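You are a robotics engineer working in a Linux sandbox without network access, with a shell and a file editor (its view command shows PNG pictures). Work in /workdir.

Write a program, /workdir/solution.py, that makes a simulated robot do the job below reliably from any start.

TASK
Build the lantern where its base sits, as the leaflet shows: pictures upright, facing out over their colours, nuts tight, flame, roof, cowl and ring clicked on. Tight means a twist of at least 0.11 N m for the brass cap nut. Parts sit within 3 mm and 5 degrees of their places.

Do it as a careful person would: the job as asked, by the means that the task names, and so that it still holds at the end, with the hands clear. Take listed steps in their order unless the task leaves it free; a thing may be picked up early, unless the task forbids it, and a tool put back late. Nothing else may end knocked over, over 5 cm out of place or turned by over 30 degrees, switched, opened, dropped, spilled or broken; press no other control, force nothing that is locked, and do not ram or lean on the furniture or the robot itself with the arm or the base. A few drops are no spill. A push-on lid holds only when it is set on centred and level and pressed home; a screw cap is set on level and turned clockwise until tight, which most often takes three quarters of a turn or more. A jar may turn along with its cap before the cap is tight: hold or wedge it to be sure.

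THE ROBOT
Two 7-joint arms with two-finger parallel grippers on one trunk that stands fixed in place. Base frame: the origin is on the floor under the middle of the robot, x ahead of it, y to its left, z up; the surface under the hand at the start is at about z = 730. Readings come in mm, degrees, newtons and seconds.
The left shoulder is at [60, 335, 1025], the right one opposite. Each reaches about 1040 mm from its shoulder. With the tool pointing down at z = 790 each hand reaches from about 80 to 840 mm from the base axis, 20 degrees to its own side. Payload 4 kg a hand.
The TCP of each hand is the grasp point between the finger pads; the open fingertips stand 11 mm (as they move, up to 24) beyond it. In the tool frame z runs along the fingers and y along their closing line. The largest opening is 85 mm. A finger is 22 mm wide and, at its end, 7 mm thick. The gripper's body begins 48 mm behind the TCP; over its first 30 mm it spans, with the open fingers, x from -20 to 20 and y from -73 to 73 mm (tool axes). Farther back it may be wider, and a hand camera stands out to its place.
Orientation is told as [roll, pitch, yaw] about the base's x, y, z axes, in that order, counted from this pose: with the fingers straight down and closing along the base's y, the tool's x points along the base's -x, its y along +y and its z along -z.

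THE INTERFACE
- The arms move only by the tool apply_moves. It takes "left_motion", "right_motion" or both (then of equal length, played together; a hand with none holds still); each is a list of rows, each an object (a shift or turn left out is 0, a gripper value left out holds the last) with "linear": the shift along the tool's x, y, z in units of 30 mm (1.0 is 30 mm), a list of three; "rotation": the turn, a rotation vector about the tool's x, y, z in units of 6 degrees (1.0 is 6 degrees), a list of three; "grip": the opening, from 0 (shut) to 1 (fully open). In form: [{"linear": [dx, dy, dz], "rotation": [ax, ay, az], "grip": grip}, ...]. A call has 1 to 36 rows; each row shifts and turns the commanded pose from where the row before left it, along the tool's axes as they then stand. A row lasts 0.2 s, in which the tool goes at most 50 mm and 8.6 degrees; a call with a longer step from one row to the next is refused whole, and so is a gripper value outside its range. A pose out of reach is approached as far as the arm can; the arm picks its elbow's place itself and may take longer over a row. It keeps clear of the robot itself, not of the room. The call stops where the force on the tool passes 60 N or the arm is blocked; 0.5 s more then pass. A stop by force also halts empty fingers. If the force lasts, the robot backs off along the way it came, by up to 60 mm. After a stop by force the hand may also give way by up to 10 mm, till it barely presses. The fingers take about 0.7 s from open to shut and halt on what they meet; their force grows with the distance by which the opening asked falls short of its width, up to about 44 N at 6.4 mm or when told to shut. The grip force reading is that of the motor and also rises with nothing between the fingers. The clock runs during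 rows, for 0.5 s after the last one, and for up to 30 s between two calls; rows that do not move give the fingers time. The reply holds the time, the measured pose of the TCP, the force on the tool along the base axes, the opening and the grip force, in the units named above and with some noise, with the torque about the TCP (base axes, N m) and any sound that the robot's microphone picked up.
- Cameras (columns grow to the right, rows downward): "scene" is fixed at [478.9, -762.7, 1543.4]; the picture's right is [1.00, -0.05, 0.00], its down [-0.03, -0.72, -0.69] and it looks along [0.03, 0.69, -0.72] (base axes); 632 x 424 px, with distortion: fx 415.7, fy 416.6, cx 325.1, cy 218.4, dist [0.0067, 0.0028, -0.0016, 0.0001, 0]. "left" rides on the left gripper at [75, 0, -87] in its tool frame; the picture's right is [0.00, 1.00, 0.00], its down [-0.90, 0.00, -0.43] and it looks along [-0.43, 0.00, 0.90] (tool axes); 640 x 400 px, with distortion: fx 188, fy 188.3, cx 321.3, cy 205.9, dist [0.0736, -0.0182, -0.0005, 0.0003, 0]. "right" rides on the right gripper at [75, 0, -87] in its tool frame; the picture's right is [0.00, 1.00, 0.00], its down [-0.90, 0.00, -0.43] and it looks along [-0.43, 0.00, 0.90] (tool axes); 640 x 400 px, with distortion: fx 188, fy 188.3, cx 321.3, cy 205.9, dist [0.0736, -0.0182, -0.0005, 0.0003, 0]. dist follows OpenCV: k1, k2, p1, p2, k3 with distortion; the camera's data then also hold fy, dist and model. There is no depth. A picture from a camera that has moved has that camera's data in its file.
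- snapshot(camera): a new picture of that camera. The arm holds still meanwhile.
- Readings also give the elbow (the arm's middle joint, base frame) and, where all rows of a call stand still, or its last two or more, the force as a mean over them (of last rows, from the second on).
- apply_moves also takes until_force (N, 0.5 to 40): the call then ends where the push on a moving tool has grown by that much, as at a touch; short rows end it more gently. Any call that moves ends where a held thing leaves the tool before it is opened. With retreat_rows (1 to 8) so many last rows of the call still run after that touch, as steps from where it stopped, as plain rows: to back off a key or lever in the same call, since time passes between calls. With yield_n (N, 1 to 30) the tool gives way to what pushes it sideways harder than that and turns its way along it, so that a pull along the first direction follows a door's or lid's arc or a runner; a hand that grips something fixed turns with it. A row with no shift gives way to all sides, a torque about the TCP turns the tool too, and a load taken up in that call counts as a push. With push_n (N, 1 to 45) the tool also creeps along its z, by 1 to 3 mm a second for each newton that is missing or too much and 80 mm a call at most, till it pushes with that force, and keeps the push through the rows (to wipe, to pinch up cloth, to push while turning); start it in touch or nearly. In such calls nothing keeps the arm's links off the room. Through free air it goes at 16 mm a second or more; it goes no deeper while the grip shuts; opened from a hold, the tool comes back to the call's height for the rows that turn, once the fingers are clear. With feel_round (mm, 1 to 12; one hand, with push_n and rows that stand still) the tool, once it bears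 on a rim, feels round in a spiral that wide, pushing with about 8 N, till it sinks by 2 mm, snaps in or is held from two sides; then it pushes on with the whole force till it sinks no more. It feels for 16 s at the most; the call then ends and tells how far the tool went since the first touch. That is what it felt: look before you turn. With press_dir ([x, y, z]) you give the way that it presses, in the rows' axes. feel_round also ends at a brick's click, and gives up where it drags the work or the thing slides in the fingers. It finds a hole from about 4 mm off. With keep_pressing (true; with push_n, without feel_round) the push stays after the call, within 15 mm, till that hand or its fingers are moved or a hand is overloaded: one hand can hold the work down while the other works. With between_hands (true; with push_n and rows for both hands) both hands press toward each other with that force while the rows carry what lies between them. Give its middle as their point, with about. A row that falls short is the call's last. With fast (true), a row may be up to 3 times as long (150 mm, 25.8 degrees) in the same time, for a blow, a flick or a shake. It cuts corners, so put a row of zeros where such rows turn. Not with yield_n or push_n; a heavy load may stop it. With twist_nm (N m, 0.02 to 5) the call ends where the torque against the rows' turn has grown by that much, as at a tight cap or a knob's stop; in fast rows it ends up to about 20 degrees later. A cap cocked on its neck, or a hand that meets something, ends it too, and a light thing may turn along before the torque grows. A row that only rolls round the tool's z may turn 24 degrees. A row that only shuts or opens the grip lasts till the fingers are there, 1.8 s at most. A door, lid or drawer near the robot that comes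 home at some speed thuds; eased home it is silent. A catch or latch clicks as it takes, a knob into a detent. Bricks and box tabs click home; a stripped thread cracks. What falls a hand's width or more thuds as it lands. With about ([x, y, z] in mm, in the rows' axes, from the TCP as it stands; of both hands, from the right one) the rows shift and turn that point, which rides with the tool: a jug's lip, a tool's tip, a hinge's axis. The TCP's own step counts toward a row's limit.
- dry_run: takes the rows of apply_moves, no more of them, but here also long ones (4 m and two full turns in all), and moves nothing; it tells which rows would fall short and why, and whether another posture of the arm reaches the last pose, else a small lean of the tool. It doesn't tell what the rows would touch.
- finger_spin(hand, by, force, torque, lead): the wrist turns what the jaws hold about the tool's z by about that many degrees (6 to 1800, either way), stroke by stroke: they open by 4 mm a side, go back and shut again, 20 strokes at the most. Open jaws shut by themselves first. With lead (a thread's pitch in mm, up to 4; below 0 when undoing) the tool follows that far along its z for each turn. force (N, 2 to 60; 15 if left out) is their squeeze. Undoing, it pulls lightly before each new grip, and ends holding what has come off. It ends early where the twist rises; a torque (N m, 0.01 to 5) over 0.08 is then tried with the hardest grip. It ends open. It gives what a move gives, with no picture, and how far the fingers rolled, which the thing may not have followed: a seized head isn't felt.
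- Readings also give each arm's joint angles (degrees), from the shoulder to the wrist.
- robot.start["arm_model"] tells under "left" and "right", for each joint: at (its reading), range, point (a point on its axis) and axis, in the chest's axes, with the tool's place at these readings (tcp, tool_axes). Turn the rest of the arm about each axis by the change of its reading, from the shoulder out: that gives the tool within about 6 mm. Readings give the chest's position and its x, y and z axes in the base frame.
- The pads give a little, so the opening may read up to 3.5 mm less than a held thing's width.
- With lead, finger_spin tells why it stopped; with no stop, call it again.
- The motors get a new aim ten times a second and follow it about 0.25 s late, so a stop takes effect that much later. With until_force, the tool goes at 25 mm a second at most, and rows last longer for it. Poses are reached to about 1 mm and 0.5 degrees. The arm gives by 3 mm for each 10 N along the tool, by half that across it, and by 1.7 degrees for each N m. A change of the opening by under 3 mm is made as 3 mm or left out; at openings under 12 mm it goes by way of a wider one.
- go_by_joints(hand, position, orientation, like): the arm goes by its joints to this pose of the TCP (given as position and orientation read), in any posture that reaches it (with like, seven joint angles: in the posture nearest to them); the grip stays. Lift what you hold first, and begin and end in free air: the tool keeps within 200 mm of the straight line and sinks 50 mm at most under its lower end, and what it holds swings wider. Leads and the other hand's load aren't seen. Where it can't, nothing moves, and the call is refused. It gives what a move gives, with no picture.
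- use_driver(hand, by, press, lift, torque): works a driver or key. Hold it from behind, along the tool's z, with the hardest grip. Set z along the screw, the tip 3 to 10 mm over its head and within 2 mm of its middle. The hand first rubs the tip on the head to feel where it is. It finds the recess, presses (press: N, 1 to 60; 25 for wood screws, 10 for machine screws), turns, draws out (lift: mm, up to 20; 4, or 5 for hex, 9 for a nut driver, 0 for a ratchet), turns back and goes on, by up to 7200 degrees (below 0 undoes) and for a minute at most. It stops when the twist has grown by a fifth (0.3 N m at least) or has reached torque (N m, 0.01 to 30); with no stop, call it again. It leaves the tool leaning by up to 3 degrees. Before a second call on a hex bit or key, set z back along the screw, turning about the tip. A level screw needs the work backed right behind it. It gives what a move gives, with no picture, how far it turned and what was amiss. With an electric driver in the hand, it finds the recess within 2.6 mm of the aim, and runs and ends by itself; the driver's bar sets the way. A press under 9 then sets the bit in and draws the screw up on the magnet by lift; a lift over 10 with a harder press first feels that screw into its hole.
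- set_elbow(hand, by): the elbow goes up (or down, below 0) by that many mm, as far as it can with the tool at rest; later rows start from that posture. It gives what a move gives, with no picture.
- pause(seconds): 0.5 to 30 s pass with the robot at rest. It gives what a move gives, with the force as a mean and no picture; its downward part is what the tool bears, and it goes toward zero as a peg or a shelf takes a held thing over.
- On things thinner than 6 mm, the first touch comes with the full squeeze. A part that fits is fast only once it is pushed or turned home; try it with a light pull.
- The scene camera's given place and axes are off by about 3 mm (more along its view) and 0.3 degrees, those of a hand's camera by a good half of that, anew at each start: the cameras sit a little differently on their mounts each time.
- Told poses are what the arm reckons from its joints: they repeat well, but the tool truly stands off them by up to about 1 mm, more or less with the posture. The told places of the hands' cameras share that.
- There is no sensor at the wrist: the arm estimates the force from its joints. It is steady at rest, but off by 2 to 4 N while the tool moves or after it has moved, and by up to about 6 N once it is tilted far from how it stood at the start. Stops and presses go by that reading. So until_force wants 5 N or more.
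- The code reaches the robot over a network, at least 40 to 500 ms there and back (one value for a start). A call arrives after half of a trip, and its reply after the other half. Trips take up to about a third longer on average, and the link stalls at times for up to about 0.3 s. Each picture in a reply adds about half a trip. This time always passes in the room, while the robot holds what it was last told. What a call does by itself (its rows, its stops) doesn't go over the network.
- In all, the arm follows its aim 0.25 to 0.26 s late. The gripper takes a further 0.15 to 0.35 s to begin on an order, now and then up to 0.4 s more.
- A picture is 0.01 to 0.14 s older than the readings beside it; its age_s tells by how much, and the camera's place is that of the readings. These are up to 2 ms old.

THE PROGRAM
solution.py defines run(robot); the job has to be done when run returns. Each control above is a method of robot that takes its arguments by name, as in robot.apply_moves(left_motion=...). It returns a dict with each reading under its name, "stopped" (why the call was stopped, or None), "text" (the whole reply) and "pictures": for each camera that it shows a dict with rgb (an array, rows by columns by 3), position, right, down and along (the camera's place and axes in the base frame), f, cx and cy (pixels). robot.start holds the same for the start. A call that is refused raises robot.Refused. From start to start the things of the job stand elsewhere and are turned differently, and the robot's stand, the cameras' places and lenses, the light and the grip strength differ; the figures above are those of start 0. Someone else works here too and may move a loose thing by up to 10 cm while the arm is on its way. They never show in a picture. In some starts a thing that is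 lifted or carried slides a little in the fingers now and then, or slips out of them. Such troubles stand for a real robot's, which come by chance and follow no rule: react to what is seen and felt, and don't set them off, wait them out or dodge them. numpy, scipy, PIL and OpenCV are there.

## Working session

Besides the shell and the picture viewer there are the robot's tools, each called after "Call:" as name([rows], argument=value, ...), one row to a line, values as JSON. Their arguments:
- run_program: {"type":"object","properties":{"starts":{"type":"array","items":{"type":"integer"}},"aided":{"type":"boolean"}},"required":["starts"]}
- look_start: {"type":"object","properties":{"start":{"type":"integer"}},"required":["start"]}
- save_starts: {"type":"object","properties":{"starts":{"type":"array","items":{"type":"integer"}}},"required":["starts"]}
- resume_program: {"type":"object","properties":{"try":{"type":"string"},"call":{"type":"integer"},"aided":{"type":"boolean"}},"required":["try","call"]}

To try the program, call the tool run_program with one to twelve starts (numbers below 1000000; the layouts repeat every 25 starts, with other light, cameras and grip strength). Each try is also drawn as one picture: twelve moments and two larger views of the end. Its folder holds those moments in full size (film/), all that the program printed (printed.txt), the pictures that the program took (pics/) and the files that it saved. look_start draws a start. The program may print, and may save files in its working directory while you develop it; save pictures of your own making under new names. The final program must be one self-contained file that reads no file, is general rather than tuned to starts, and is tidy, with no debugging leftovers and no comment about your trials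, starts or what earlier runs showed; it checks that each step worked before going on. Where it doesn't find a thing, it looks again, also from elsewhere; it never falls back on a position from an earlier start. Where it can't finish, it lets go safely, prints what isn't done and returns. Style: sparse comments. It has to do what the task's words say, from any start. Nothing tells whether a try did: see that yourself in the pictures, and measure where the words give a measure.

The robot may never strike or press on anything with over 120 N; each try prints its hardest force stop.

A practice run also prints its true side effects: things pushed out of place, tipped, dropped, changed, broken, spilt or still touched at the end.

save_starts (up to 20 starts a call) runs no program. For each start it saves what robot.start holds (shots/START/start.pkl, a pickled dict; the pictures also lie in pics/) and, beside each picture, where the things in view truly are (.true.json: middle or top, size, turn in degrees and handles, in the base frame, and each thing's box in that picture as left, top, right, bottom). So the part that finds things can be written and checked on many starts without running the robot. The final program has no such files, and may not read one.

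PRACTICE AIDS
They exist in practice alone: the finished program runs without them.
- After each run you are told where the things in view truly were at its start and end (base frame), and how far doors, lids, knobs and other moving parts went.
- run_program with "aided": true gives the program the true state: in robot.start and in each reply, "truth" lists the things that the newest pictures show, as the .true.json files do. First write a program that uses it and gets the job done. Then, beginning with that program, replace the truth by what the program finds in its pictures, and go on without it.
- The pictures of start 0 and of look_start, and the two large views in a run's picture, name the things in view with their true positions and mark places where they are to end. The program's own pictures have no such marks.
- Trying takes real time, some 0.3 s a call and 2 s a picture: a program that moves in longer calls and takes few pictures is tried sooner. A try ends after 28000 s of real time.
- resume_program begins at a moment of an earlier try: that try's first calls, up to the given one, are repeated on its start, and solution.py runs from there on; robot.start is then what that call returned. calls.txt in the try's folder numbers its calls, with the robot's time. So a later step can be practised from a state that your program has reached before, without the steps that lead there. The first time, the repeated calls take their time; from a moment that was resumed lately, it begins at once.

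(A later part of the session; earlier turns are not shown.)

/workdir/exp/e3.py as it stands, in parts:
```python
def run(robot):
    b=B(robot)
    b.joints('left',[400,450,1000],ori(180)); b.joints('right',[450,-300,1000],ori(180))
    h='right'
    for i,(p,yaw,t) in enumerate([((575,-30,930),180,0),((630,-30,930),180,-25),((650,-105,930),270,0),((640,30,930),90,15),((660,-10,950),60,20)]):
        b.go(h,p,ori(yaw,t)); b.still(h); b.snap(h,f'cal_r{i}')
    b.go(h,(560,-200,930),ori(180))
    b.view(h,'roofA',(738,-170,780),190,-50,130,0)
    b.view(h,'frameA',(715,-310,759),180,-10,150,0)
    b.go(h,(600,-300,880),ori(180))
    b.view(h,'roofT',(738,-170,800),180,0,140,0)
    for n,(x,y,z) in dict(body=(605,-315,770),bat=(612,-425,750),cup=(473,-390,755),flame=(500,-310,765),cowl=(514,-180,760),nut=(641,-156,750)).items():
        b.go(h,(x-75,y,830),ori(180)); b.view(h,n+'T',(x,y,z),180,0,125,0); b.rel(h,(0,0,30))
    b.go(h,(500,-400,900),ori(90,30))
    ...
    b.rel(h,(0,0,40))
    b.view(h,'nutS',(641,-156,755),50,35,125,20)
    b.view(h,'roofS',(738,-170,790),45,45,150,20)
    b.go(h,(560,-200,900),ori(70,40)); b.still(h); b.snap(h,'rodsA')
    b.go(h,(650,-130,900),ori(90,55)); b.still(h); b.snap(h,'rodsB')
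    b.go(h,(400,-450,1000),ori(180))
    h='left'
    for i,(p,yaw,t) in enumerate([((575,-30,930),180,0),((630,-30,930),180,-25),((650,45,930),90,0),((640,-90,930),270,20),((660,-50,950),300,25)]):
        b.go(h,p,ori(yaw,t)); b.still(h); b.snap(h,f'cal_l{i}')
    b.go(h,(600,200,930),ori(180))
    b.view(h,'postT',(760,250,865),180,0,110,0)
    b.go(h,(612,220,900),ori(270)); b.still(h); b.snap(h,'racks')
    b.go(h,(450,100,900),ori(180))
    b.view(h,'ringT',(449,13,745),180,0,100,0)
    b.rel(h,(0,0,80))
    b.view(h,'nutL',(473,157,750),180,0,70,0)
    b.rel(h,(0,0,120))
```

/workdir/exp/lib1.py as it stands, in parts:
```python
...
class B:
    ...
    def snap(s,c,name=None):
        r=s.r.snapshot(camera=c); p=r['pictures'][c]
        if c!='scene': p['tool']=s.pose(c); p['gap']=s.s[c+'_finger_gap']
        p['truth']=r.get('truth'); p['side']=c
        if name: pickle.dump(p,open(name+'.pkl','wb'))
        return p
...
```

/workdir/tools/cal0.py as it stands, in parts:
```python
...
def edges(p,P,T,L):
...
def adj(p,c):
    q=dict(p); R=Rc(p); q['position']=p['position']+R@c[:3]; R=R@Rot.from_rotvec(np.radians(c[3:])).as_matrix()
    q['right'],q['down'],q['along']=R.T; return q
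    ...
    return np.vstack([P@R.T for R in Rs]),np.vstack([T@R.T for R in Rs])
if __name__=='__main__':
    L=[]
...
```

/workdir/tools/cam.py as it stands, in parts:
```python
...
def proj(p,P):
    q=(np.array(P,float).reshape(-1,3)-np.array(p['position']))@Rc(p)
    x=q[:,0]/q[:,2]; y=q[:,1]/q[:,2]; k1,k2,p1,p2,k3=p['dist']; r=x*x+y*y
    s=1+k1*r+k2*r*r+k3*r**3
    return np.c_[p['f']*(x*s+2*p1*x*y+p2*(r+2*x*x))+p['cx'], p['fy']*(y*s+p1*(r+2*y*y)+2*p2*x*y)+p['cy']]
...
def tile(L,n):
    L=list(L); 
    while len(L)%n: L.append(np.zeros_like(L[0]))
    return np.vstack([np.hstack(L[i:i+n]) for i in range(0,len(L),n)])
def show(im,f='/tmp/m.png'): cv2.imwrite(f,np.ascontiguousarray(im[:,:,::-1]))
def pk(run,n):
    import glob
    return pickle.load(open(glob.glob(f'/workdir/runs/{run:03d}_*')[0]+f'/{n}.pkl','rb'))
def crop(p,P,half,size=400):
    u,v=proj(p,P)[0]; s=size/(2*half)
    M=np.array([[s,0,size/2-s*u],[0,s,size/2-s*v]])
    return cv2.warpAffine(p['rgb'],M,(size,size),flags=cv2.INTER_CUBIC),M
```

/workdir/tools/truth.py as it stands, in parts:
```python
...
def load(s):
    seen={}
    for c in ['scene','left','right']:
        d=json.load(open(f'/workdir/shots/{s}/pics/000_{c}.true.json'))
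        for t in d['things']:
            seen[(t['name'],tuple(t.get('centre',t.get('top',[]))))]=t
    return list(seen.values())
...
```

View /tmp/m.png

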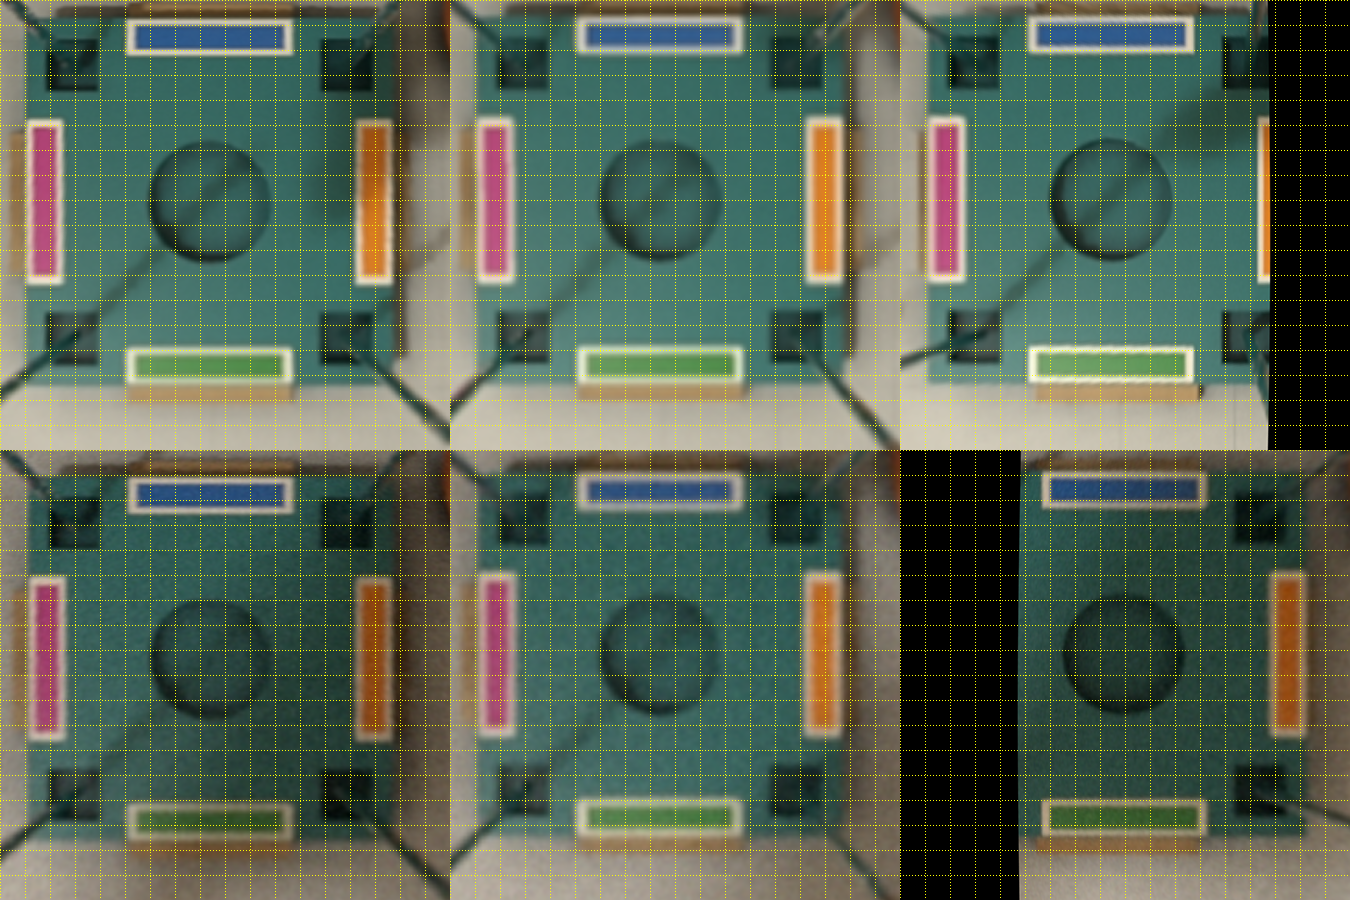

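```bash
cd /workdir; cat > tools/cal1.py <<'E'
from cal0 import *
def ridge(p,P,T,L):
    a=proj(p,P); t=proj(p,P+0.1*T)-a; t/=np.linalg.norm(t,axis=1)[:,None]; n=np.c_[-t[:,1],t[:,0]]
    d=np.arange(-L-3,L+3.01,0.25); im=p['rgb'].astype(np.float32)
    pr=0
    for k in(-1,0,1):
        uv=(a[:,None]+d[None,:,None]*n[:,None]+k*t[:,None]).astype(np.float32)
        pr=pr+cv2.remap(im,uv[...,0],uv[...,1],cv2.INTER_CUBIC).min(2)/3
    g=-ndi.gaussian_filter1d(pr,4,axis=1,order=2)*16
    i=g[:,12:-12].argmax(1)+12; r=np.arange(len(i))
    y0,y1,y2=g[r,i-1],g[r,i],g[r,i+1]
    ok=(y1>=y0)&(y1>=y2)&(y1>5)&(a[:,0]>8)&(a[:,0]<632)&(a[:,1]>8)&(a[:,1]<392)
    off=d[i]+0.25*0.5*(y0-y2)/np.minimum(y0-2*y1+y2,-1e-6)
    return a+n*np.where(ok,off,0)[:,None],n,ok
def four(P,T):
    Rs=[Rot.from_euler('z',90*k,degrees=True).as_matrix() for k in range(4)]
    return np.vstack([np.array(P)@R.T for R in Rs]),np.vstack([np.array(T,float)@R.T for R in Rs])
def model(g):
    P=[(g[0],y,0) for y in np.linspace(-27,27,14)]; T=[(0,1,0)]*14
    for x in(64,66,68):
        for s in(-1,1): P.append((x,s*g[1],0)); T.append((1,0,0))
    A=four(P,T)
    P=[(g[2],s*y,g[3]) for y in np.linspace(40,68,7) for s in(-1,1)]; T=[(0,1,0)]*14
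    return A,four(P,T)
def place(P,b): return P@Rot.from_euler('z',b[3],degrees=True).as_matrix().T+b[:3]
if __name__=='__main__':
  np.set_printoptions(precision=2,suppress=True,linewidth=150)
  out={}
  for side,pics in [('right',[pk(6,f'cal_r{i}') for i in range(5)]+[pk(4,n)['pictures']['right'] for n in('base1','base2')]+[pk(6,'rodsA'),pk(6,'rodsB')]),('left',[pk(6,f'cal_l{i}') for i in range(5)]+[pk(5,n)['pictures']['left'] for n in('post5','half','post1')])]:
    x=np.r_[np.zeros(6),660,-25,759,0,60.5,31.5,73,0]
    for L in(3,3,2,1.5,1.5):
        obs=[]
        for p in pics:
            q=adj(p,x[:6]); A,Bm=model(x[10:])
            obs.append((ridge(q,place(A[0],x[6:10]),A[1],L),edges(q,place(Bm[0],x[6:10]),Bm[1],L)))
        def res1(x,p,o,c=np.zeros(6)):
            q=adj(p,x[:6]); q['position']=q['position']+c[:3]
            return np.concatenate([((proj(q,place(m[0],x[6:10]))-u)*n).sum(1)[ok] for m,(u,n,ok) in zip(model(x[10:]),o)])
        r=least_squares(lambda x:np.concatenate([res1(x,p,o) for p,o in zip(pics,obs)]),x,loss='cauchy',f_scale=L/5); x=r.x
    print(side,x,np.median(abs(r.fun)))
    out[side]=x[:6]
    for p,o in zip(pics,obs):
        r=least_squares(lambda c:res1(x,p,o,c),np.zeros(3),loss='cauchy',f_scale=.3); print('  ',r.x,len(r.fun),np.median(abs(r.fun)).round(3))
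  pickle.dump(out,open('/workdir/tools/cal_start0.pkl','wb'))
E
cd tools; python3 cal1.py
```

```text
right [ -1.08  -1.28  -1.8   -0.38   0.39   0.21 659.53 -24.61 759.68  -0.01  59.87  31.6   73.88  -0.65] 0.12008235275038372
   [-0.14 -0.07  0.28] 135 0.138
   [ 0.04  0.04 -0.42] 134 0.105
   [ 0.06  0.2  -0.04] 135 0.077
   [ 0.09  0.37 -0.3 ] 93 0.064
   [-0.01 -0.08 -0.01] 126 0.055
   [ 0.11 -0.08  0.18] 111 0.06
   [ 0.04 -0.13 -0.22] 131 0.061
   [-0.55 -0.4   0.4 ] 128 0.123
   [-0.34 -0.17  0.11] 123 0.089
left [  1.74  -1.88  -3.46   0.09   0.    -0.01 660.55 -25.45 758.92  -0.06  59.91  31.52  73.84  -0.72] 0.15500253979941703
   [0.08 0.19 0.13] 135 0.104
   [-0.22 -0.09  0.16] 134 0.126
   [-0.14 -0.14 -0.17] 133 0.116
   [-0.06 -0.17 -0.25] 86 0.086
   [ 0.2   0.   -0.01] 118 0.096
   [0.1  0.27 0.18] 121 0.101
   [ 0.52  0.01 -0.76] 87 0.132
   [ 0.32 -1.68 -1.68] 55 0.164
```

```bash
cd /workdir; mkdir -p src; cat > src/a_geometry.py <<'E'
"""Builds the printed lantern with two arms and their hand cameras. Units: mm, degrees, N."""
import functools
import itertools

import cv2
import numpy as np
from scipy import ndimage
from scipy.spatial.transform import Rotation

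X, Y, Z = np.eye(3)
norm = np.linalg.norm


# ---------------------------------------------------------------- poses

def turn(vector):
    """Pose of a rotation given as a rotation vector in degrees."""
    pose = np.eye(4)
    pose[:3, :3] = cv2.Rodrigues(np.radians(np.asarray(vector, float)))[0]
    return pose


def shift(*vector):
    pose = np.eye(4)
    pose[:3, 3] = np.ravel(vector)
    return pose


def inverse(pose):
    result = np.eye(4)
    result[:3, :3] = pose[:3, :3].T
    result[:3, 3] = -pose[:3, 3] @ pose[:3, :3]
    return result


def carry(pose, points):
    return np.asarray(points, float) @ pose[:3, :3].T + pose[:3, 3]


def local(pose, points):
    return (np.asarray(points, float) - pose[:3, 3]) @ pose[:3, :3]


def rotation_vector(pose):
    return np.degrees(Rotation.from_matrix(pose[:3, :3]).as_rotvec())


def nudge(step):
    return shift(step[:3]) @ turn(step[3:])


def apart(a, b):
    """Distance and angle between two poses."""
    cosine = (np.sum(a[:3, :3] * b[:3, :3]) - 1) / 2
    return norm(a[:3, 3] - b[:3, 3]), np.degrees(np.arccos(np.clip(cosine, -1, 1)))


def unit(vector):
    return vector / np.maximum(norm(vector, axis=-1, keepdims=True), 1e-9)


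def angle(a, b):
    return np.degrees(np.arccos(np.clip(unit(a) @ unit(b), -1, 1)))


def swing(a, b):
    """Rotation vector of the shortest turn from direction a to direction b."""
    axis = np.cross(a, b)
    if norm(axis) < 1e-9:
        axis = np.cross(a, X if abs(unit(a)[0]) < 0.9 else Y)
    return unit(axis) * angle(a, b)


def bearing(vector):
    return np.degrees(np.arctan2(vector[1], vector[0]))


def towards(degrees):
    return np.array([np.cos(np.radians(degrees)), np.sin(np.radians(degrees)), 0.0])


def spaced(a, b, step):
    """Middles of equal pieces, about `step` long, of the stretch from a to b."""
    a, b = np.asarray(a, float), np.asarray(b, float)
    count = max(1, int(round(norm(b - a) / step)))
    return a + np.multiply.outer((np.arange(count) + 0.5) / count, b - a)


# ---------------------------------------------------------------- shapes

def join(pieces):
    pieces = [(np.zeros((0, 3)), np.zeros((0, 3)))] + list(pieces)
    return np.vstack([p for p, _ in pieces]), np.vstack([t for _, t in pieces])


def line(a, b, step=2.5):
    """Points and tangents along a straight edge."""
    points = spaced(a, b, step)
    return points, np.tile(unit(np.subtract(b, a)), (len(points), 1))


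def circle(radius, centre, step=2.5):
    arcs = spaced(0, 2 * np.pi, min(step / max(radius, 0.1), 0.45))
    cos, sin = np.cos(arcs), np.sin(arcs)
    return radius * np.c_[cos, sin, 0 * cos] + centre, np.c_[-sin, cos, 0 * cos]


class Box:
    def __init__(self, low, high, pose=np.eye(4)):
        self.half = np.abs(np.subtract(high, low)) / 2
        self.pose = pose @ shift(np.add(low, high) / 2)

    def distance(self, points):
        beyond = np.abs(local(self.pose, points)) - self.half
        return norm(np.maximum(beyond, 0), axis=-1) + np.minimum(beyond.max(-1), 0)

    def contour(self, eye):
        edges = []
        for axis, a, b in itertools.product(range(3), (-1, 1), (-1, 1)):
            ends = [carry(self.pose, np.roll([end, a, b], axis) * self.half) for end in (-1, 1)]
            edges.append(line(*ends, 4))
        return join(edges)

    def surface(self, step):
        ticks = [np.linspace(-h, h, int(np.ceil(2 * h / step)) + 1) for h in self.half]
        grid = np.stack(np.meshgrid(*ticks), -1).reshape(-1, 3)
        return carry(self.pose, grid[(np.abs(grid) > self.half - 1e-6).any(1)])


class Lathe:
    """Solid of revolution about z with a closed (radius, height) profile."""

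    def __init__(self, profile, pose=np.eye(4), smooth=()):
        self.corners = np.array(profile, float)
        self.pose = pose
        self.rims = [c for i, c in enumerate(self.corners) if c[0] > 0 and i not in smooth]
        self.sides = [(a, b) for a, b in zip(self.corners, np.roll(self.corners, -1, 0)) if a[0] + b[0] > 0]

    def distance(self, points):
        points = local(self.pose, points)
        r, z = np.hypot(points[..., 0], points[..., 1]), points[..., 2]
        nearest, inside = np.full(r.shape, np.inf), np.zeros(r.shape, bool)
        for a, b in self.sides:
            (dr, dz), pr, pz = b - a, r - a[0], z - a[1]
            along = np.clip((pr * dr + pz * dz) / (dr * dr + dz * dz), 0, 1)
            nearest = np.minimum(nearest, np.hypot(pr - along * dr, pz - along * dz))
            if dz:
                inside ^= ((a[1] > z) != (b[1] > z)) & (pr < pz * dr / dz)
        return np.where(inside, -nearest, nearest)

    def contour(self, eye):
        eye = local(self.pose, eye)
        reach, facing = max(np.hypot(*eye[:2]), 1e-6), bearing(eye)
        edges = [circle(r, z * Z) for r, z in self.rims]
        for a, b in self.sides:
            dr, dz = b - a
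            grazing = (a[0] + dr / dz * (eye[2] - a[1])) / reach if dz else np.inf
            if abs(grazing) < 1:
                for sign in (-1, 1):
                    out = towards(facing + sign * np.degrees(np.arccos(grazing)))
                    edges.append(line(a[0] * out + a[1] * Z, b[0] * out + b[1] * Z, 1.8))
        points, tangents = join(edges)
        return carry(self.pose, points), tangents @ self.pose[:3, :3].T

    def surface(self, step):
        rings = [c for a, b in self.sides for c in np.linspace(a, b, int(norm(b - a) / step) + 1, endpoint=False)]
        return carry(self.pose, join(circle(r, z * Z, step) for r, z in rings + [self.corners[-1]])[0])


class Hoop:
    """Round wire bent to a circle about z."""

    def __init__(self, radius, wire, pose):
        self.radius, self.wire, self.pose = radius, wire, pose

    def distance(self, points):
        points = local(self.pose, points)
        return np.hypot(np.hypot(points[..., 0], points[..., 1]) - self.radius, points[..., 2]) - self.wire

    def contour(self, eye):
        core, tangents = circle(self.radius, 0 * Z)
        core, tangents = carry(self.pose, core), tangents @ self.pose[:3, :3].T
        out = self.wire * unit(np.cross(tangents, core - eye))
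        return join([(core + out, tangents), (core - out, tangents)])

    def surface(self, step):
        offsets = self.wire * np.array([(1, 0), (0, 1), (-1, 0), (0, -1)])
        return carry(self.pose, join(circle(self.radius + r, z * Z, step) for r, z in offsets)[0])


class Shape:
    """Union of solids, with further edges that show on their faces."""

    def __init__(self, *solids, marks=()):
        self.solids, self.marks = solids, join(marks)

    def distance(self, points):
        return np.min([solid.distance(points) for solid in self.solids], 0)

    def contour(self, eye):
        return join([solid.contour(eye) for solid in self.solids] + [self.marks])

    @functools.cached_property
    def points(self):
        return np.vstack([solid.surface(5) for solid in self.solids])

    @functools.cached_property
    def centre(self):
        return (self.points.min(0) + self.points.max(0)) / 2

    @functools.cached_property
    def radius(self):
        return norm(self.points - self.centre, axis=1).max()

    def hides(self, eye, points, margin):
        """Which sight lines from the points to the eye come nearer to the shape than `margin`."""
        span, ways = norm(eye - points, axis=1), unit(eye - points)
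        closest = np.sum((self.centre - points) * ways, 1)
        miss = norm(points + closest[:, None] * ways - self.centre, axis=1)
        chord = np.sqrt(np.maximum((self.radius + 3) ** 2 - miss ** 2, 0))
        gone, end = np.maximum(closest - chord, 1.0), np.minimum(closest + chord, span)
        hidden = np.zeros(len(points), bool)
        for _ in range(60):
            live = np.flatnonzero(~hidden & (gone < end))
            if not len(live):
                break
            room = self.distance(points[live] + gone[live, None] * ways[live]) - margin
            hidden[live] = room < 0
            gone[live] += np.maximum(room, 0.6 + 0.03 * gone[live])
        return hidden
E
cat > src/b_hand.py <<'E'


# ---------------------------------------------------------------- the hand

FULL_GAP = 85.0
CAMERA_AT = np.array([75.0, 0.0, -87.0])
DOWN = np.diag([-1.0, 1.0, -1.0, 1.0])


def fingertip(gap):
    """How far the fingertips stand beyond the TCP at this opening."""
    return np.sqrt(57.15 ** 2 - (gap / 2 - 4.9) ** 2) - 32.5


def link(a, b, half_width, half_thickness):
    dy, dz = np.subtract(b, a)
    pose = shift(0, *a) @ turn(X * np.degrees(np.arctan2(-dy, dz)))
    return Box((-half_width, -half_thickness, -4), (half_width, half_thickness, np.hypot(dy, dz) + 4.5), pose)


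@functools.lru_cache(None)
def finger_shape(gap):
    tip, half = fingertip(gap), gap / 2
    closing = np.radians(41.1) - np.arcsin((half - 4.9) / 57.15)
    knee = np.array([30.6 + 31.7 * np.cos(closing - 0.12), -69.5 + 31.7 * np.sin(closing - 0.12)])
    solids = [Box((-21, -38, -80), (21, 38, -48)), Box((-31, -38, -100), (31, 38, -58))]
    for s in (-1, 1):
        solids += [Box((-11, s * half, tip - 38), (11, s * (half + 7.5), tip)),
                   Box((-8, s * (half + 2), tip - 40), (8, s * (half + 14), tip - 18)),
                   link((s * (half + 8), tip - 31), (s * (half + 26), tip - 37), 13.5, 6),
                   link((s * 12.7, -63), (s * (half + 7.8), tip - 31), 19.5, 6),
                   link(knee * (s, 1), (s * (half + 26), tip - 37), 13.5, 6),
                   link((s * 30.6, -69.5), knee * (s, 1), 13.5, 7)]
    return Shape(*solids)


WRIST_BOXES = (Box((-46, -46, -350), (46, 46, -100)),
               Box((-66, -20, -140), (-40, 20, -90)),
               Box((40, -47, -195), (88, 47, -135)),
               Box((35, -12, -135), (75, 12, -105)),
               Box((-22, -22, -25), (22, 22, 1), shift(CAMERA_AT) @ turn(-25.5 * Y)))


@functools.lru_cache(None)
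def hand_shape(gap):
    return Shape(*finger_shape(gap).solids, *WRIST_BOXES)
E
cat > tools/dev.py <<'E'
import sys,glob; sys.path.insert(0,'/workdir/tools')
from cam import pk,tile,show,crop,proj,start,ortho,onz,tri
import pickle
for f in sorted(glob.glob('/workdir/src/*.py')): exec(compile(open(f).read(),f,'exec'))
np.set_printoptions(precision=2,suppress=True,linewidth=150)
from cal0 import adj
CAL=pickle.load(open('/workdir/tools/cal_start0.pkl','rb'))
def pic0(run,n):
    p=pk(run,n)
    if 'pictures' in p: side,p=list(p['pictures'].items())[0]; p['side']=side
    return adj(p,CAL[p['side']])
def dots(p,P,centre,half,size=450,col=(255,0,0)):
    im,M=crop(p,centre,half,size); im=im.copy()
    if len(P):
        for u,v in proj(p,P)@M[:,:2].T+M[:,2]:
            if abs(u)<5000 and abs(v)<5000: cv2.circle(im,(int(u*16),int(v*16)),14,col,-1,cv2.LINE_AA,4)
    return im[::-1,::-1].copy()
def vis(p,shape,pose):
    eye=local(pose,p['position']); P,T=shape.contour(eye); k=~shape.hides(eye,P,-0.15)
    return carry(pose,P[k]),T[k]@pose[:3,:3].T
def rpy(pos,o):
    T=shift(pos); T[:3,:3]=Rotation.from_euler('xyz',o,degrees=True).as_matrix(); return T@DOWN
E
cd tools; python3 - <<'E'
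from dev import *
L=[]
for n,T,g in [('hand1',rpy((451.3,101.1,951.6),(-.3,.2,-.1)),85),('hand3',rpy((450.5,100.6,949.4),(-.3,-.1,90.2)),0),('hand5',rpy((450.2,100.2,949.7),(-.3,-.1,90.2)),85)]:
    p=pic0(5,n); p['rgb']=(255*(p['rgb']/255.)**0.6).astype(np.uint8)
    L.append(dots(p,vis(p,hand_shape(g),T)[0],carry(T,(0,0,-80)),75,500))
for n,T,g in [('shut',rpy((451.2,100.8,950.8),(-.3,.2,-.1)),0),('half',rpy((450.2,100.2,949.7),(-.3,-.1,90.2)),42),('open',rpy((450.2,100.2,949.7),(-.3,-.1,90.2)),85)]:
    p=pic0(5,n); p['rgb']=(255*(p['rgb']/255.)**0.6).astype(np.uint8)
    L.append(dots(p,vis(p,finger_shape(g),T)[0],carry(T,(0,0,-15)),60+g*1.3,500))
show(tile(L,3))
E
```

```text
(no output)
```

View /tmp/m.png

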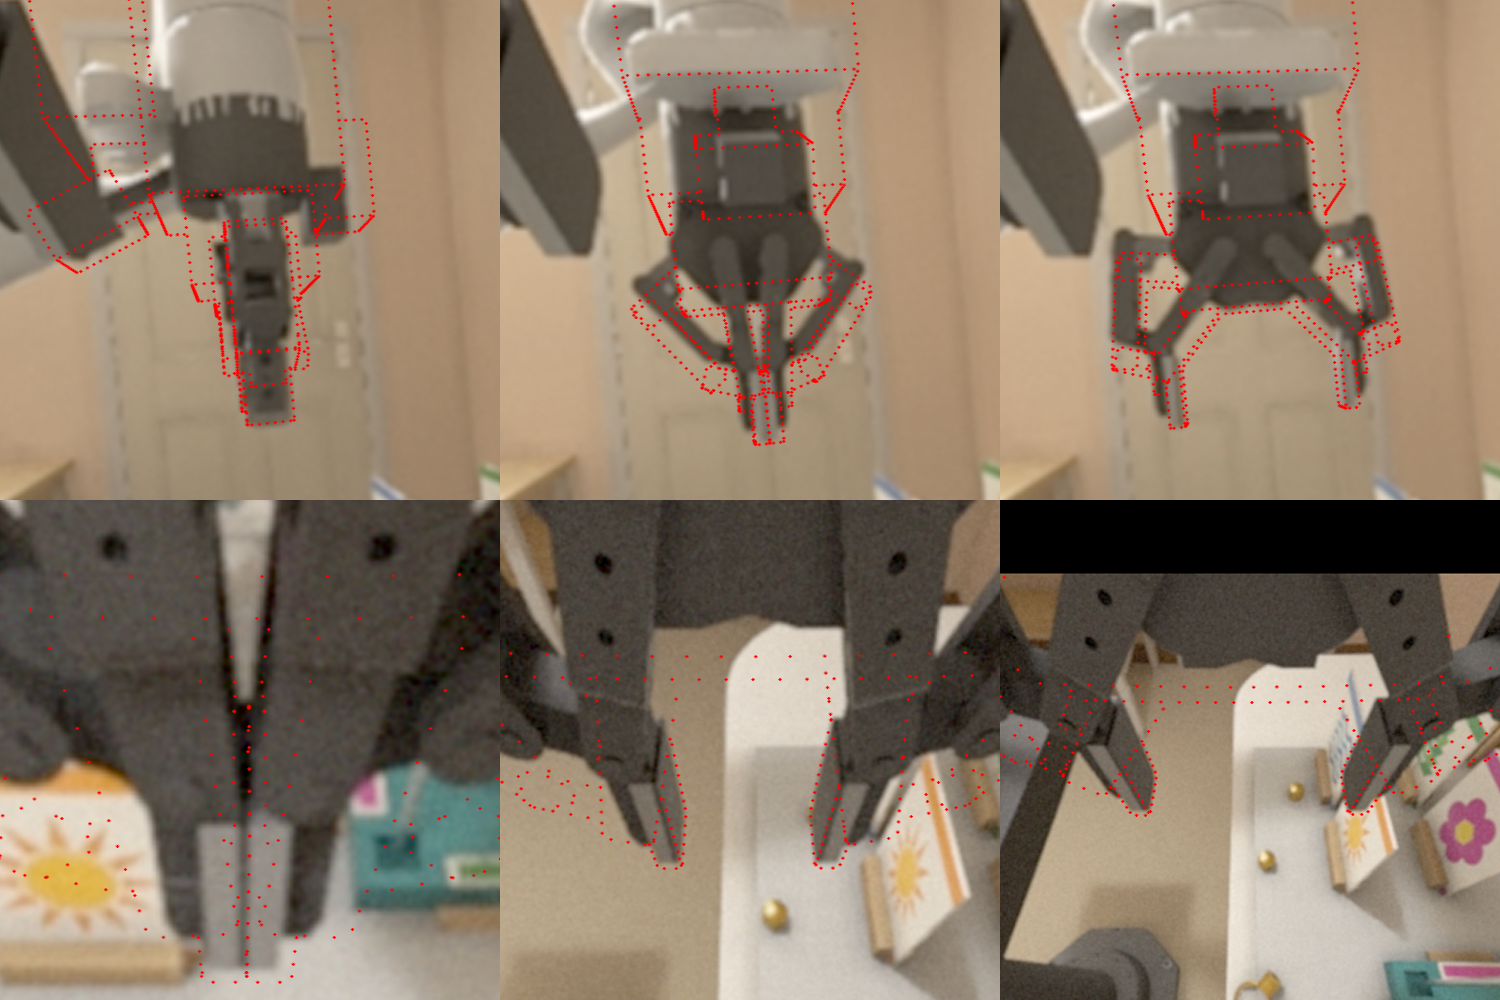

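```bash
cd /workdir; python3 - <<'E'
s=open('src/b_hand.py').read()
a=s.index('    knee = '); b=s.index('@functools.lru_cache(None)\ndef hand_shape')
s=s[:a]+'''    knee = np.array([30.6 + 31.7 * np.cos(closing - 0.12), -83.5 + 31.7 * np.sin(closing - 0.12)])
    solids = [Box((-16, -20, -70), (16, 20, -48)), Box((-21, -40, -100), (21, 40, -58))]
    for s in (-1, 1):
        solids += [Box((-11, s * half, tip - 38), (11, s * (half + 7.5), tip)),
                   Box((-7.5, s * (half + 2), tip - 45), (7.5, s * (half + 13.5), tip - 8)),
                   link((s * (half + 8), tip - 45), (s * (half + 25), tip - 51), 13.5, 6.5),
                   link((s * 13, -77), (s * (half + 7.8), tip - 45), 19.5, 6.5),
                   link(knee * (s, 1), (s * (half + 25), tip - 51), 13.5, 6.5),
                   link((s * 30.6, -83.5), knee * (s, 1), 13.5, 7)]
    return Shape(*solids)


WRIST_BOXES = (Box((-41, -41, -160), (41, 41, -98)),
               Box((-46, -46, -350), (46, 46, -160)),
               Box((-60, -18, -125), (-36, 18, -84)),
               Box((40, -47, -192), (86, 47, -133)),
               Box((35, -12, -122), (70, 12, -100)),
               Box((-18, -18, -30), (18, 18, 1), shift(CAMERA_AT) @ turn(-25.5 * Y)))


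'''+s[b:]
s=s.replace('- 32.5','- 33.0')
open('src/b_hand.py','w').write(s)
E
cat > tools/meas.py <<'E'
from dev import *
from cal0 import edges
from scipy.optimize import least_squares
def measure(make,x,pics,Ls=(5,4,3,2,2,1.5,1.5),w=0.05):
    x=np.array(x,float); x0=x.copy()
    for L in Ls:
        H=np.eye(len(x))*w; g=w*(x0-x); rs=[]
        for p in pics:
            sh,T=make(x); P,Tn=vis(p,sh,T)
            if 'tool' in p:
                tl=shift(p['tool'][0]); tl[:3,:3]=p['tool'][1]
                k=~finger_shape(85).hides(local(tl,p['position']),local(tl,P),2); P,Tn=P[k],Tn[k]
            if not len(P): continue
            u,n,ok=edges(p,P,Tn,L); a=proj(p,P); r=((u-a)*n).sum(1)[ok]
            J=[]
            for i in range(len(x)):
                y=x.copy(); y[i]+=0.002; sh2,T2=make(y); Q=carry(T2,sh2.contour(local(T2,p['position']))[0])
                D=norm(P[ok][:,None]-Q,axis=2); Q=Q[D.argmin(1)]
                J.append(((proj(p,Q)-a[ok])*n[ok]).sum(1)/0.002*(D.min(1)<0.05))
            J=np.array(J).T; W=1/(1+(r/(L/4))**2); H+=J.T@(J*W[:,None]); g+=J.T@(W*r); rs.append(r)
        x+=np.linalg.solve(H,g)
    print(x,'res',np.median(abs(np.concatenate(rs))).round(2))
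    return x
def draw(make,x,pics,half,size=375):
    sh,T=make(x); return [dots(p,vis(p,sh,T)[0],carry(T,sh.centre),half*190/((carry(T,sh.centre)-p['position'])@p['along']),size) for p in pics]
def cyl(r,a,b): return [(0,a),(r,a),(r,b),(0,b)]
E
cd tools; python3 - <<'E'
from meas import *
L=[]
def do(n,mk,x,pics,half,nd=2):
    print(n,end=' '); pics=[pic0(*a) for a in pics]; x=measure(mk,x,pics); L.extend(draw(mk,x,pics[:nd],half))
do('cup',lambda x:(Shape(Lathe([(0,0),(x[2],0),(x[2],x[3]),(x[4],x[3]),(x[4],x[5]),(0,x[5])])),shift(x[0],x[1],739)),[473,-390,24,23,19.5,4],[(6,'cupS'),(6,'cupT'),(4,'cup')],35,1)
do('body',lambda x:(Shape(Lathe([(0,0),(x[2],0),(x[2],x[3]),(x[4],x[3]),(x[4],x[5]),(0,x[5])])),shift(x[0],x[1],739)),[605,-315,19,40,13.5,4],[(6,'bodyS'),(6,'bodyT'),(4,'body')],35,1)
do('cowl',lambda x:(Shape(Lathe([(0,0),(x[2],0),(x[2],x[3]),(14,x[7]),(x[4],x[5]),(x[4],x[6]),(0,x[6])],smooth=[3])),shift(x[0],x[1],739)),[514,-188,23,10,3,19,27,16],[(6,'cowlS'),(6,'rodsA'),(6,'cowlT'),(4,'cowl')],32)
do('roof',lambda x:(Shape(Lathe([(0,x[3]),(x[2],x[3]),(x[4],x[5]),(x[4],x[6]),(x[7],x[6]),(x[7],x[8]),(0,x[8])])),shift(x[0],x[1],739)),[735,-180,50,8,17,38,58,10,66],[(6,'roofS'),(6,'rodsA'),(6,'roofT'),(6,'rodsB'),(4,'roof')],62,4)
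do('frame',lambda x:(Shape(Box((-x[2],-x[2],0),(x[2],x[2],8)),marks=[circle(x[3],8*Z)]+[circle(x[4],np.array([a*x[5],b*x[5],8])) for a in(-1,1) for b in(-1,1)]),shift(x[0],x[1],751)),[715,-310,68,40,4,55],[(4,'frame'),(4,'roof'),(4,'body')],90,1)
def post(x):
    return Shape(Box((-10,-10,0),(10,10,126)),marks=[circle(x[2],126*Z)]+[line(carry(turn(Z*k),a),carry(turn(Z*k),b),1) for k in(0,90,180,270) for a,b in[((x[4],x[3],126),(10,x[3],126)),((x[4],-x[3],126),(10,-x[3],126)),((x[4],-1.5,126),(x[4],1.5,126)),((10,x[3],60),(10,x[3],126)),((10,-x[3],60),(10,-x[3],126))]]),shift(x[0],x[1],739)
do('post',post,[760,250,3.5,2.2,6],[(6,'postT'),(5,'post1'),(5,'post4'),(5,'post5')],25,0)
L.append(dots(pic0(6,'postT'),[],(760,250,865),30,375))
L.append(dots(pic0(6,'rodsB'),[(605,-80,z) for z in range(860,901,10)],(605,-80,880),30,375))
L.append(dots(pic0(4,'base2'),[(605,-80,z) for z in range(860,901,10)],(605,-80,885),30,375))
show(tile(L,4))
E
```

```text
cup [ 473.34 -389.68   23.99   22.93   19.55    3.96] res 0.3
body [ 605.2  -314.59   19.1    40.41   13.22    5.12] res 0.23
cowl [ 515.47 -186.92   23.78   11.84    0.2    19.67   27.59   16.  ] res 0.72
roof [ 736.23 -178.18   51.22    8.58   18.46   42.37   58.33   10.53   66.7 ] res 0.62
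frame [ 714.96 -309.75   68.21   41.65    3.55   55.22] res 0.35
post [759.97 249.74   2.97   2.32   5.91] res 0.51
```

View /tmp/m.png

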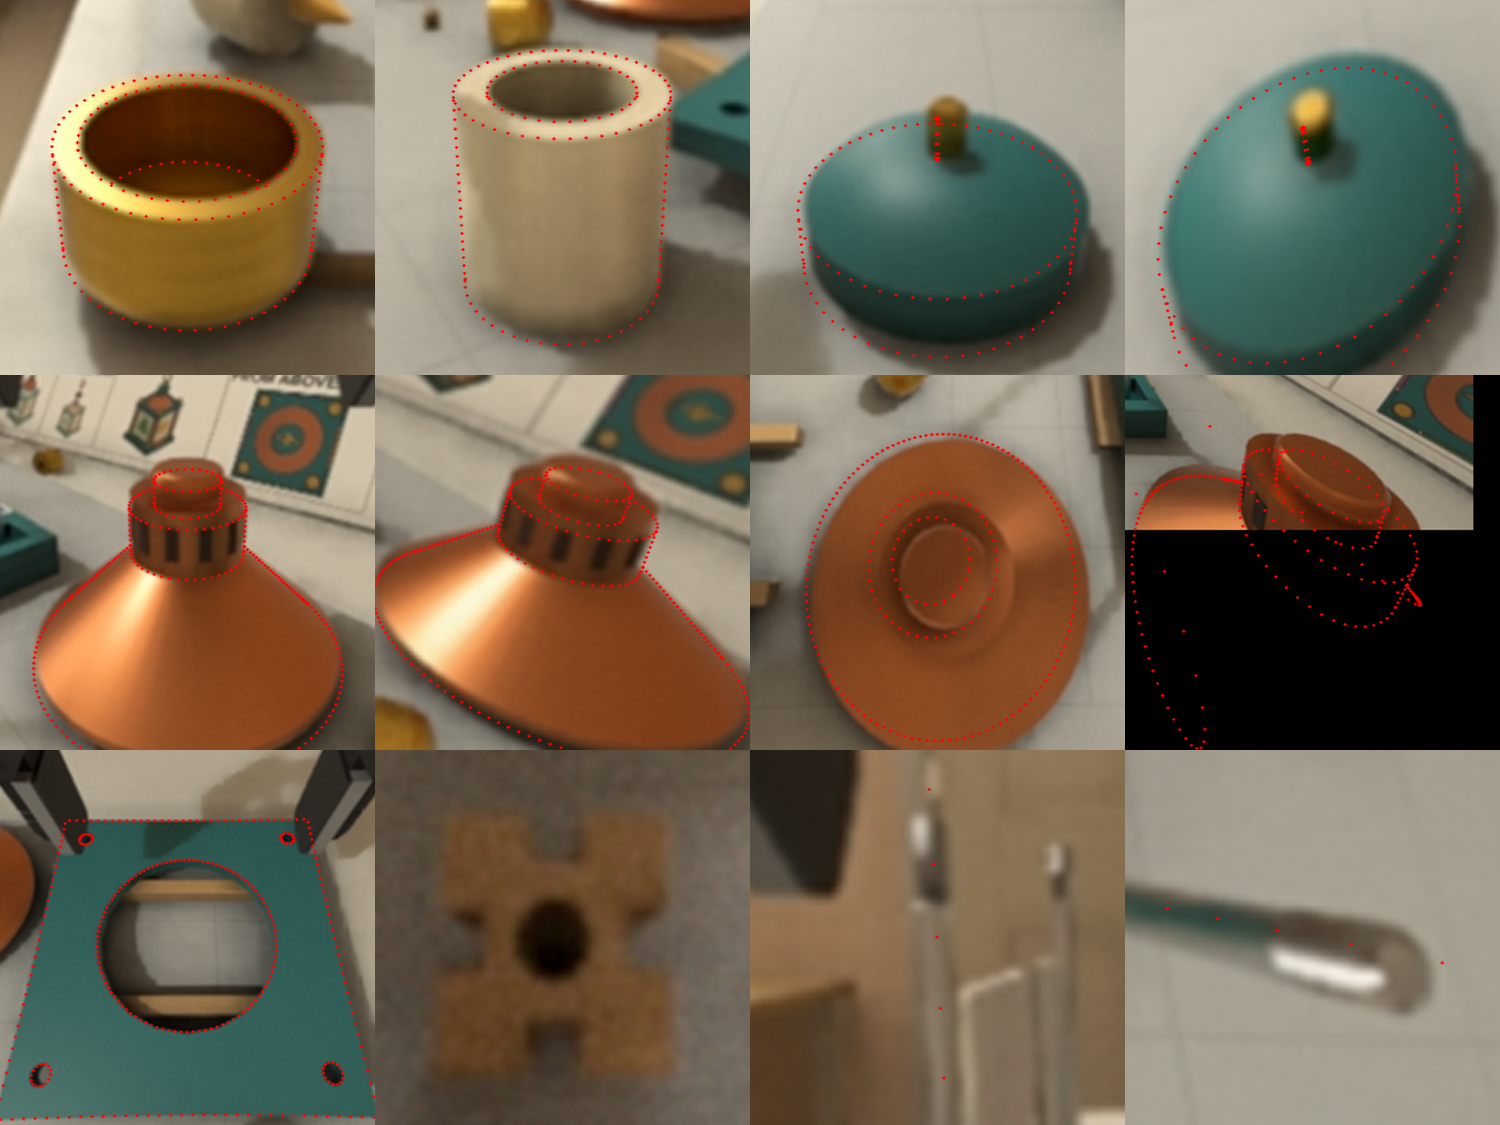

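```bash
cd /workdir/tools; python3 - <<'E'
from meas import *
L=[]
def do(n,mk,x,pics,half,nd=2,**k):
    print(n,end=' '); pics=[pic0(*a) for a in pics]; x=measure(mk,x,pics,**k); L.extend(draw(mk,x,pics[:nd],half,300))
do('cowl',lambda x:(Shape(Lathe([(0,0),(x[2],0),(x[2],x[3]),(14,x[7]),(x[4],x[5]),(x[4],x[6]),(0,x[6])],smooth=[3])),shift(x[0],x[1],739)),[517,-185,23.5,12,3.2,21,29,17.5],[(6,'cowlS'),(6,'rodsA'),(6,'cowlT'),(4,'cowl')],32,3,w=1)
do('roof',lambda x:(Shape(Lathe([(0,x[3]),(x[2],x[3]),(x[4],x[5]),(x[4],x[6]),(x[7],x[6]),(x[7],x[8]),(0,x[8])])),shift(x[0],x[1],739)),[736.5,-177,50,9,18,42,60,11,68],[(6,'roofS'),(6,'rodsA'),(6,'roofT'),(6,'rodsB')],62,3,w=1)
do('roof4',lambda x:(Shape(Lathe([(0,x[3]),(x[2],x[3]),(x[4],x[5]),(x[4],x[6]),(x[7],x[6]),(x[7],x[8]),(0,x[8])])),shift(x[0],x[1],739)),[735,-177,50,9,18,42,60,11,68],[(4,'roof'),(4,'base2'),(4,'base1'),(6,'cal_r2'),(6,'cal_r0'),(4,'cowl')],62,2,w=1)
def lying(x,y,z,az,el=0): return shift(x,y,z)@turn(Z*az)@turn(Y*(90-el))
do('flame',lambda x:(Shape(Lathe([(0,16),(13.3,16),(13.3,0),(19,0),(19,x[3]),(x[7],x[3]),(x[4],x[5]),(0.7,x[6]),(0,x[6])],smooth=[6])),lying(x[0],x[1],758,x[2])),[489,-290,-62,23,5.5,31,47,3],[(4,'flame'),(4,'cup'),(4,'cowl'),(4,'body')],35,3,w=.3)
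do('bat',lambda x:(Shape(Lathe([(0,0),(13,0),(13,x[3]),(13,x[4]),(0,x[4])])),lying(x[0],x[1],743,x[2])),[612,-400,-90,34,49],[(4,'bat'),(6,'batT'),(4,'body')],35,1,w=.3)
nut=lambda x:Shape(Lathe([(0,0),(x[2],0),(x[2],x[3]),(7,x[4]),(0,x[5])],smooth=[3]))
do('nut',lambda x:(nut(x),shift(x[0],x[1],739)),[473,157,10.5,14,18,20],[(5,'nut'),(5,'panel2'),(6,'nutL'),(5,'half')],18,2,w=.5,Ls=(3,3,2,2,1.5))
L.append(dots(pic0(6,'rodsA'),[],(638,-200,750),25,300))
L.append(dots(pic0(6,'nutT'),[],(638,-200,750),30,300))
ring=lambda x:(Shape(Lathe(cyl(x[5],0,x[6])),Hoop(x[7],x[8],shift(0,0,x[9])@turn(90*Y))),lying(*x[:5])@turn(Z*x[10]))
print(onz(pic0(4,'ring'),[(375-105/400*110,225-40/400*110),(375-203/400*110,225-150/400*110)],742))
do('ring',ring,[474,32,750,-132,-15,8,16,17,2.2,33,-10],[(4,'ring'),(6,'ringT'),(5,'nut'),(6,'rodsB'),(5,'half'),(6,'rodsA')],40,4,w=.3,Ls=(9,8,7,6,5,4,3,3,2,2,1.5))
show(tile(L,5))
E
```

```text
cowl [ 516.99 -183.74   24.96   10.16    3.41   19.85   27.84   18.52] res 0.25
roof [ 739.81 -174.68   52.15    9.39   18.94   39.48   58.4    11.82   68.54] res 0.27
roof4 [ 739.63 -174.74   52.      9.94   19.2    40.72   60.43   12.11   68.1 ] res 0.29
flame [ 486.54 -290.39  -56.56   23.07    5.72   31.9    47.19    2.03] res 0.45
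bat [ 612.45 -398.54  -89.69   34.52   48.39] res 0.4
nut [473.41 156.83  10.3   12.78  19.28  20.  ] res 0.37
[[483.07  35.62 742.  ]
 [454.01  11.13 742.  ]]
ring [ 477.19   32.39  751.94 -136.36  -20.93    8.84   17.13   18.41    0.11   34.65    6.68] res 0.62
```

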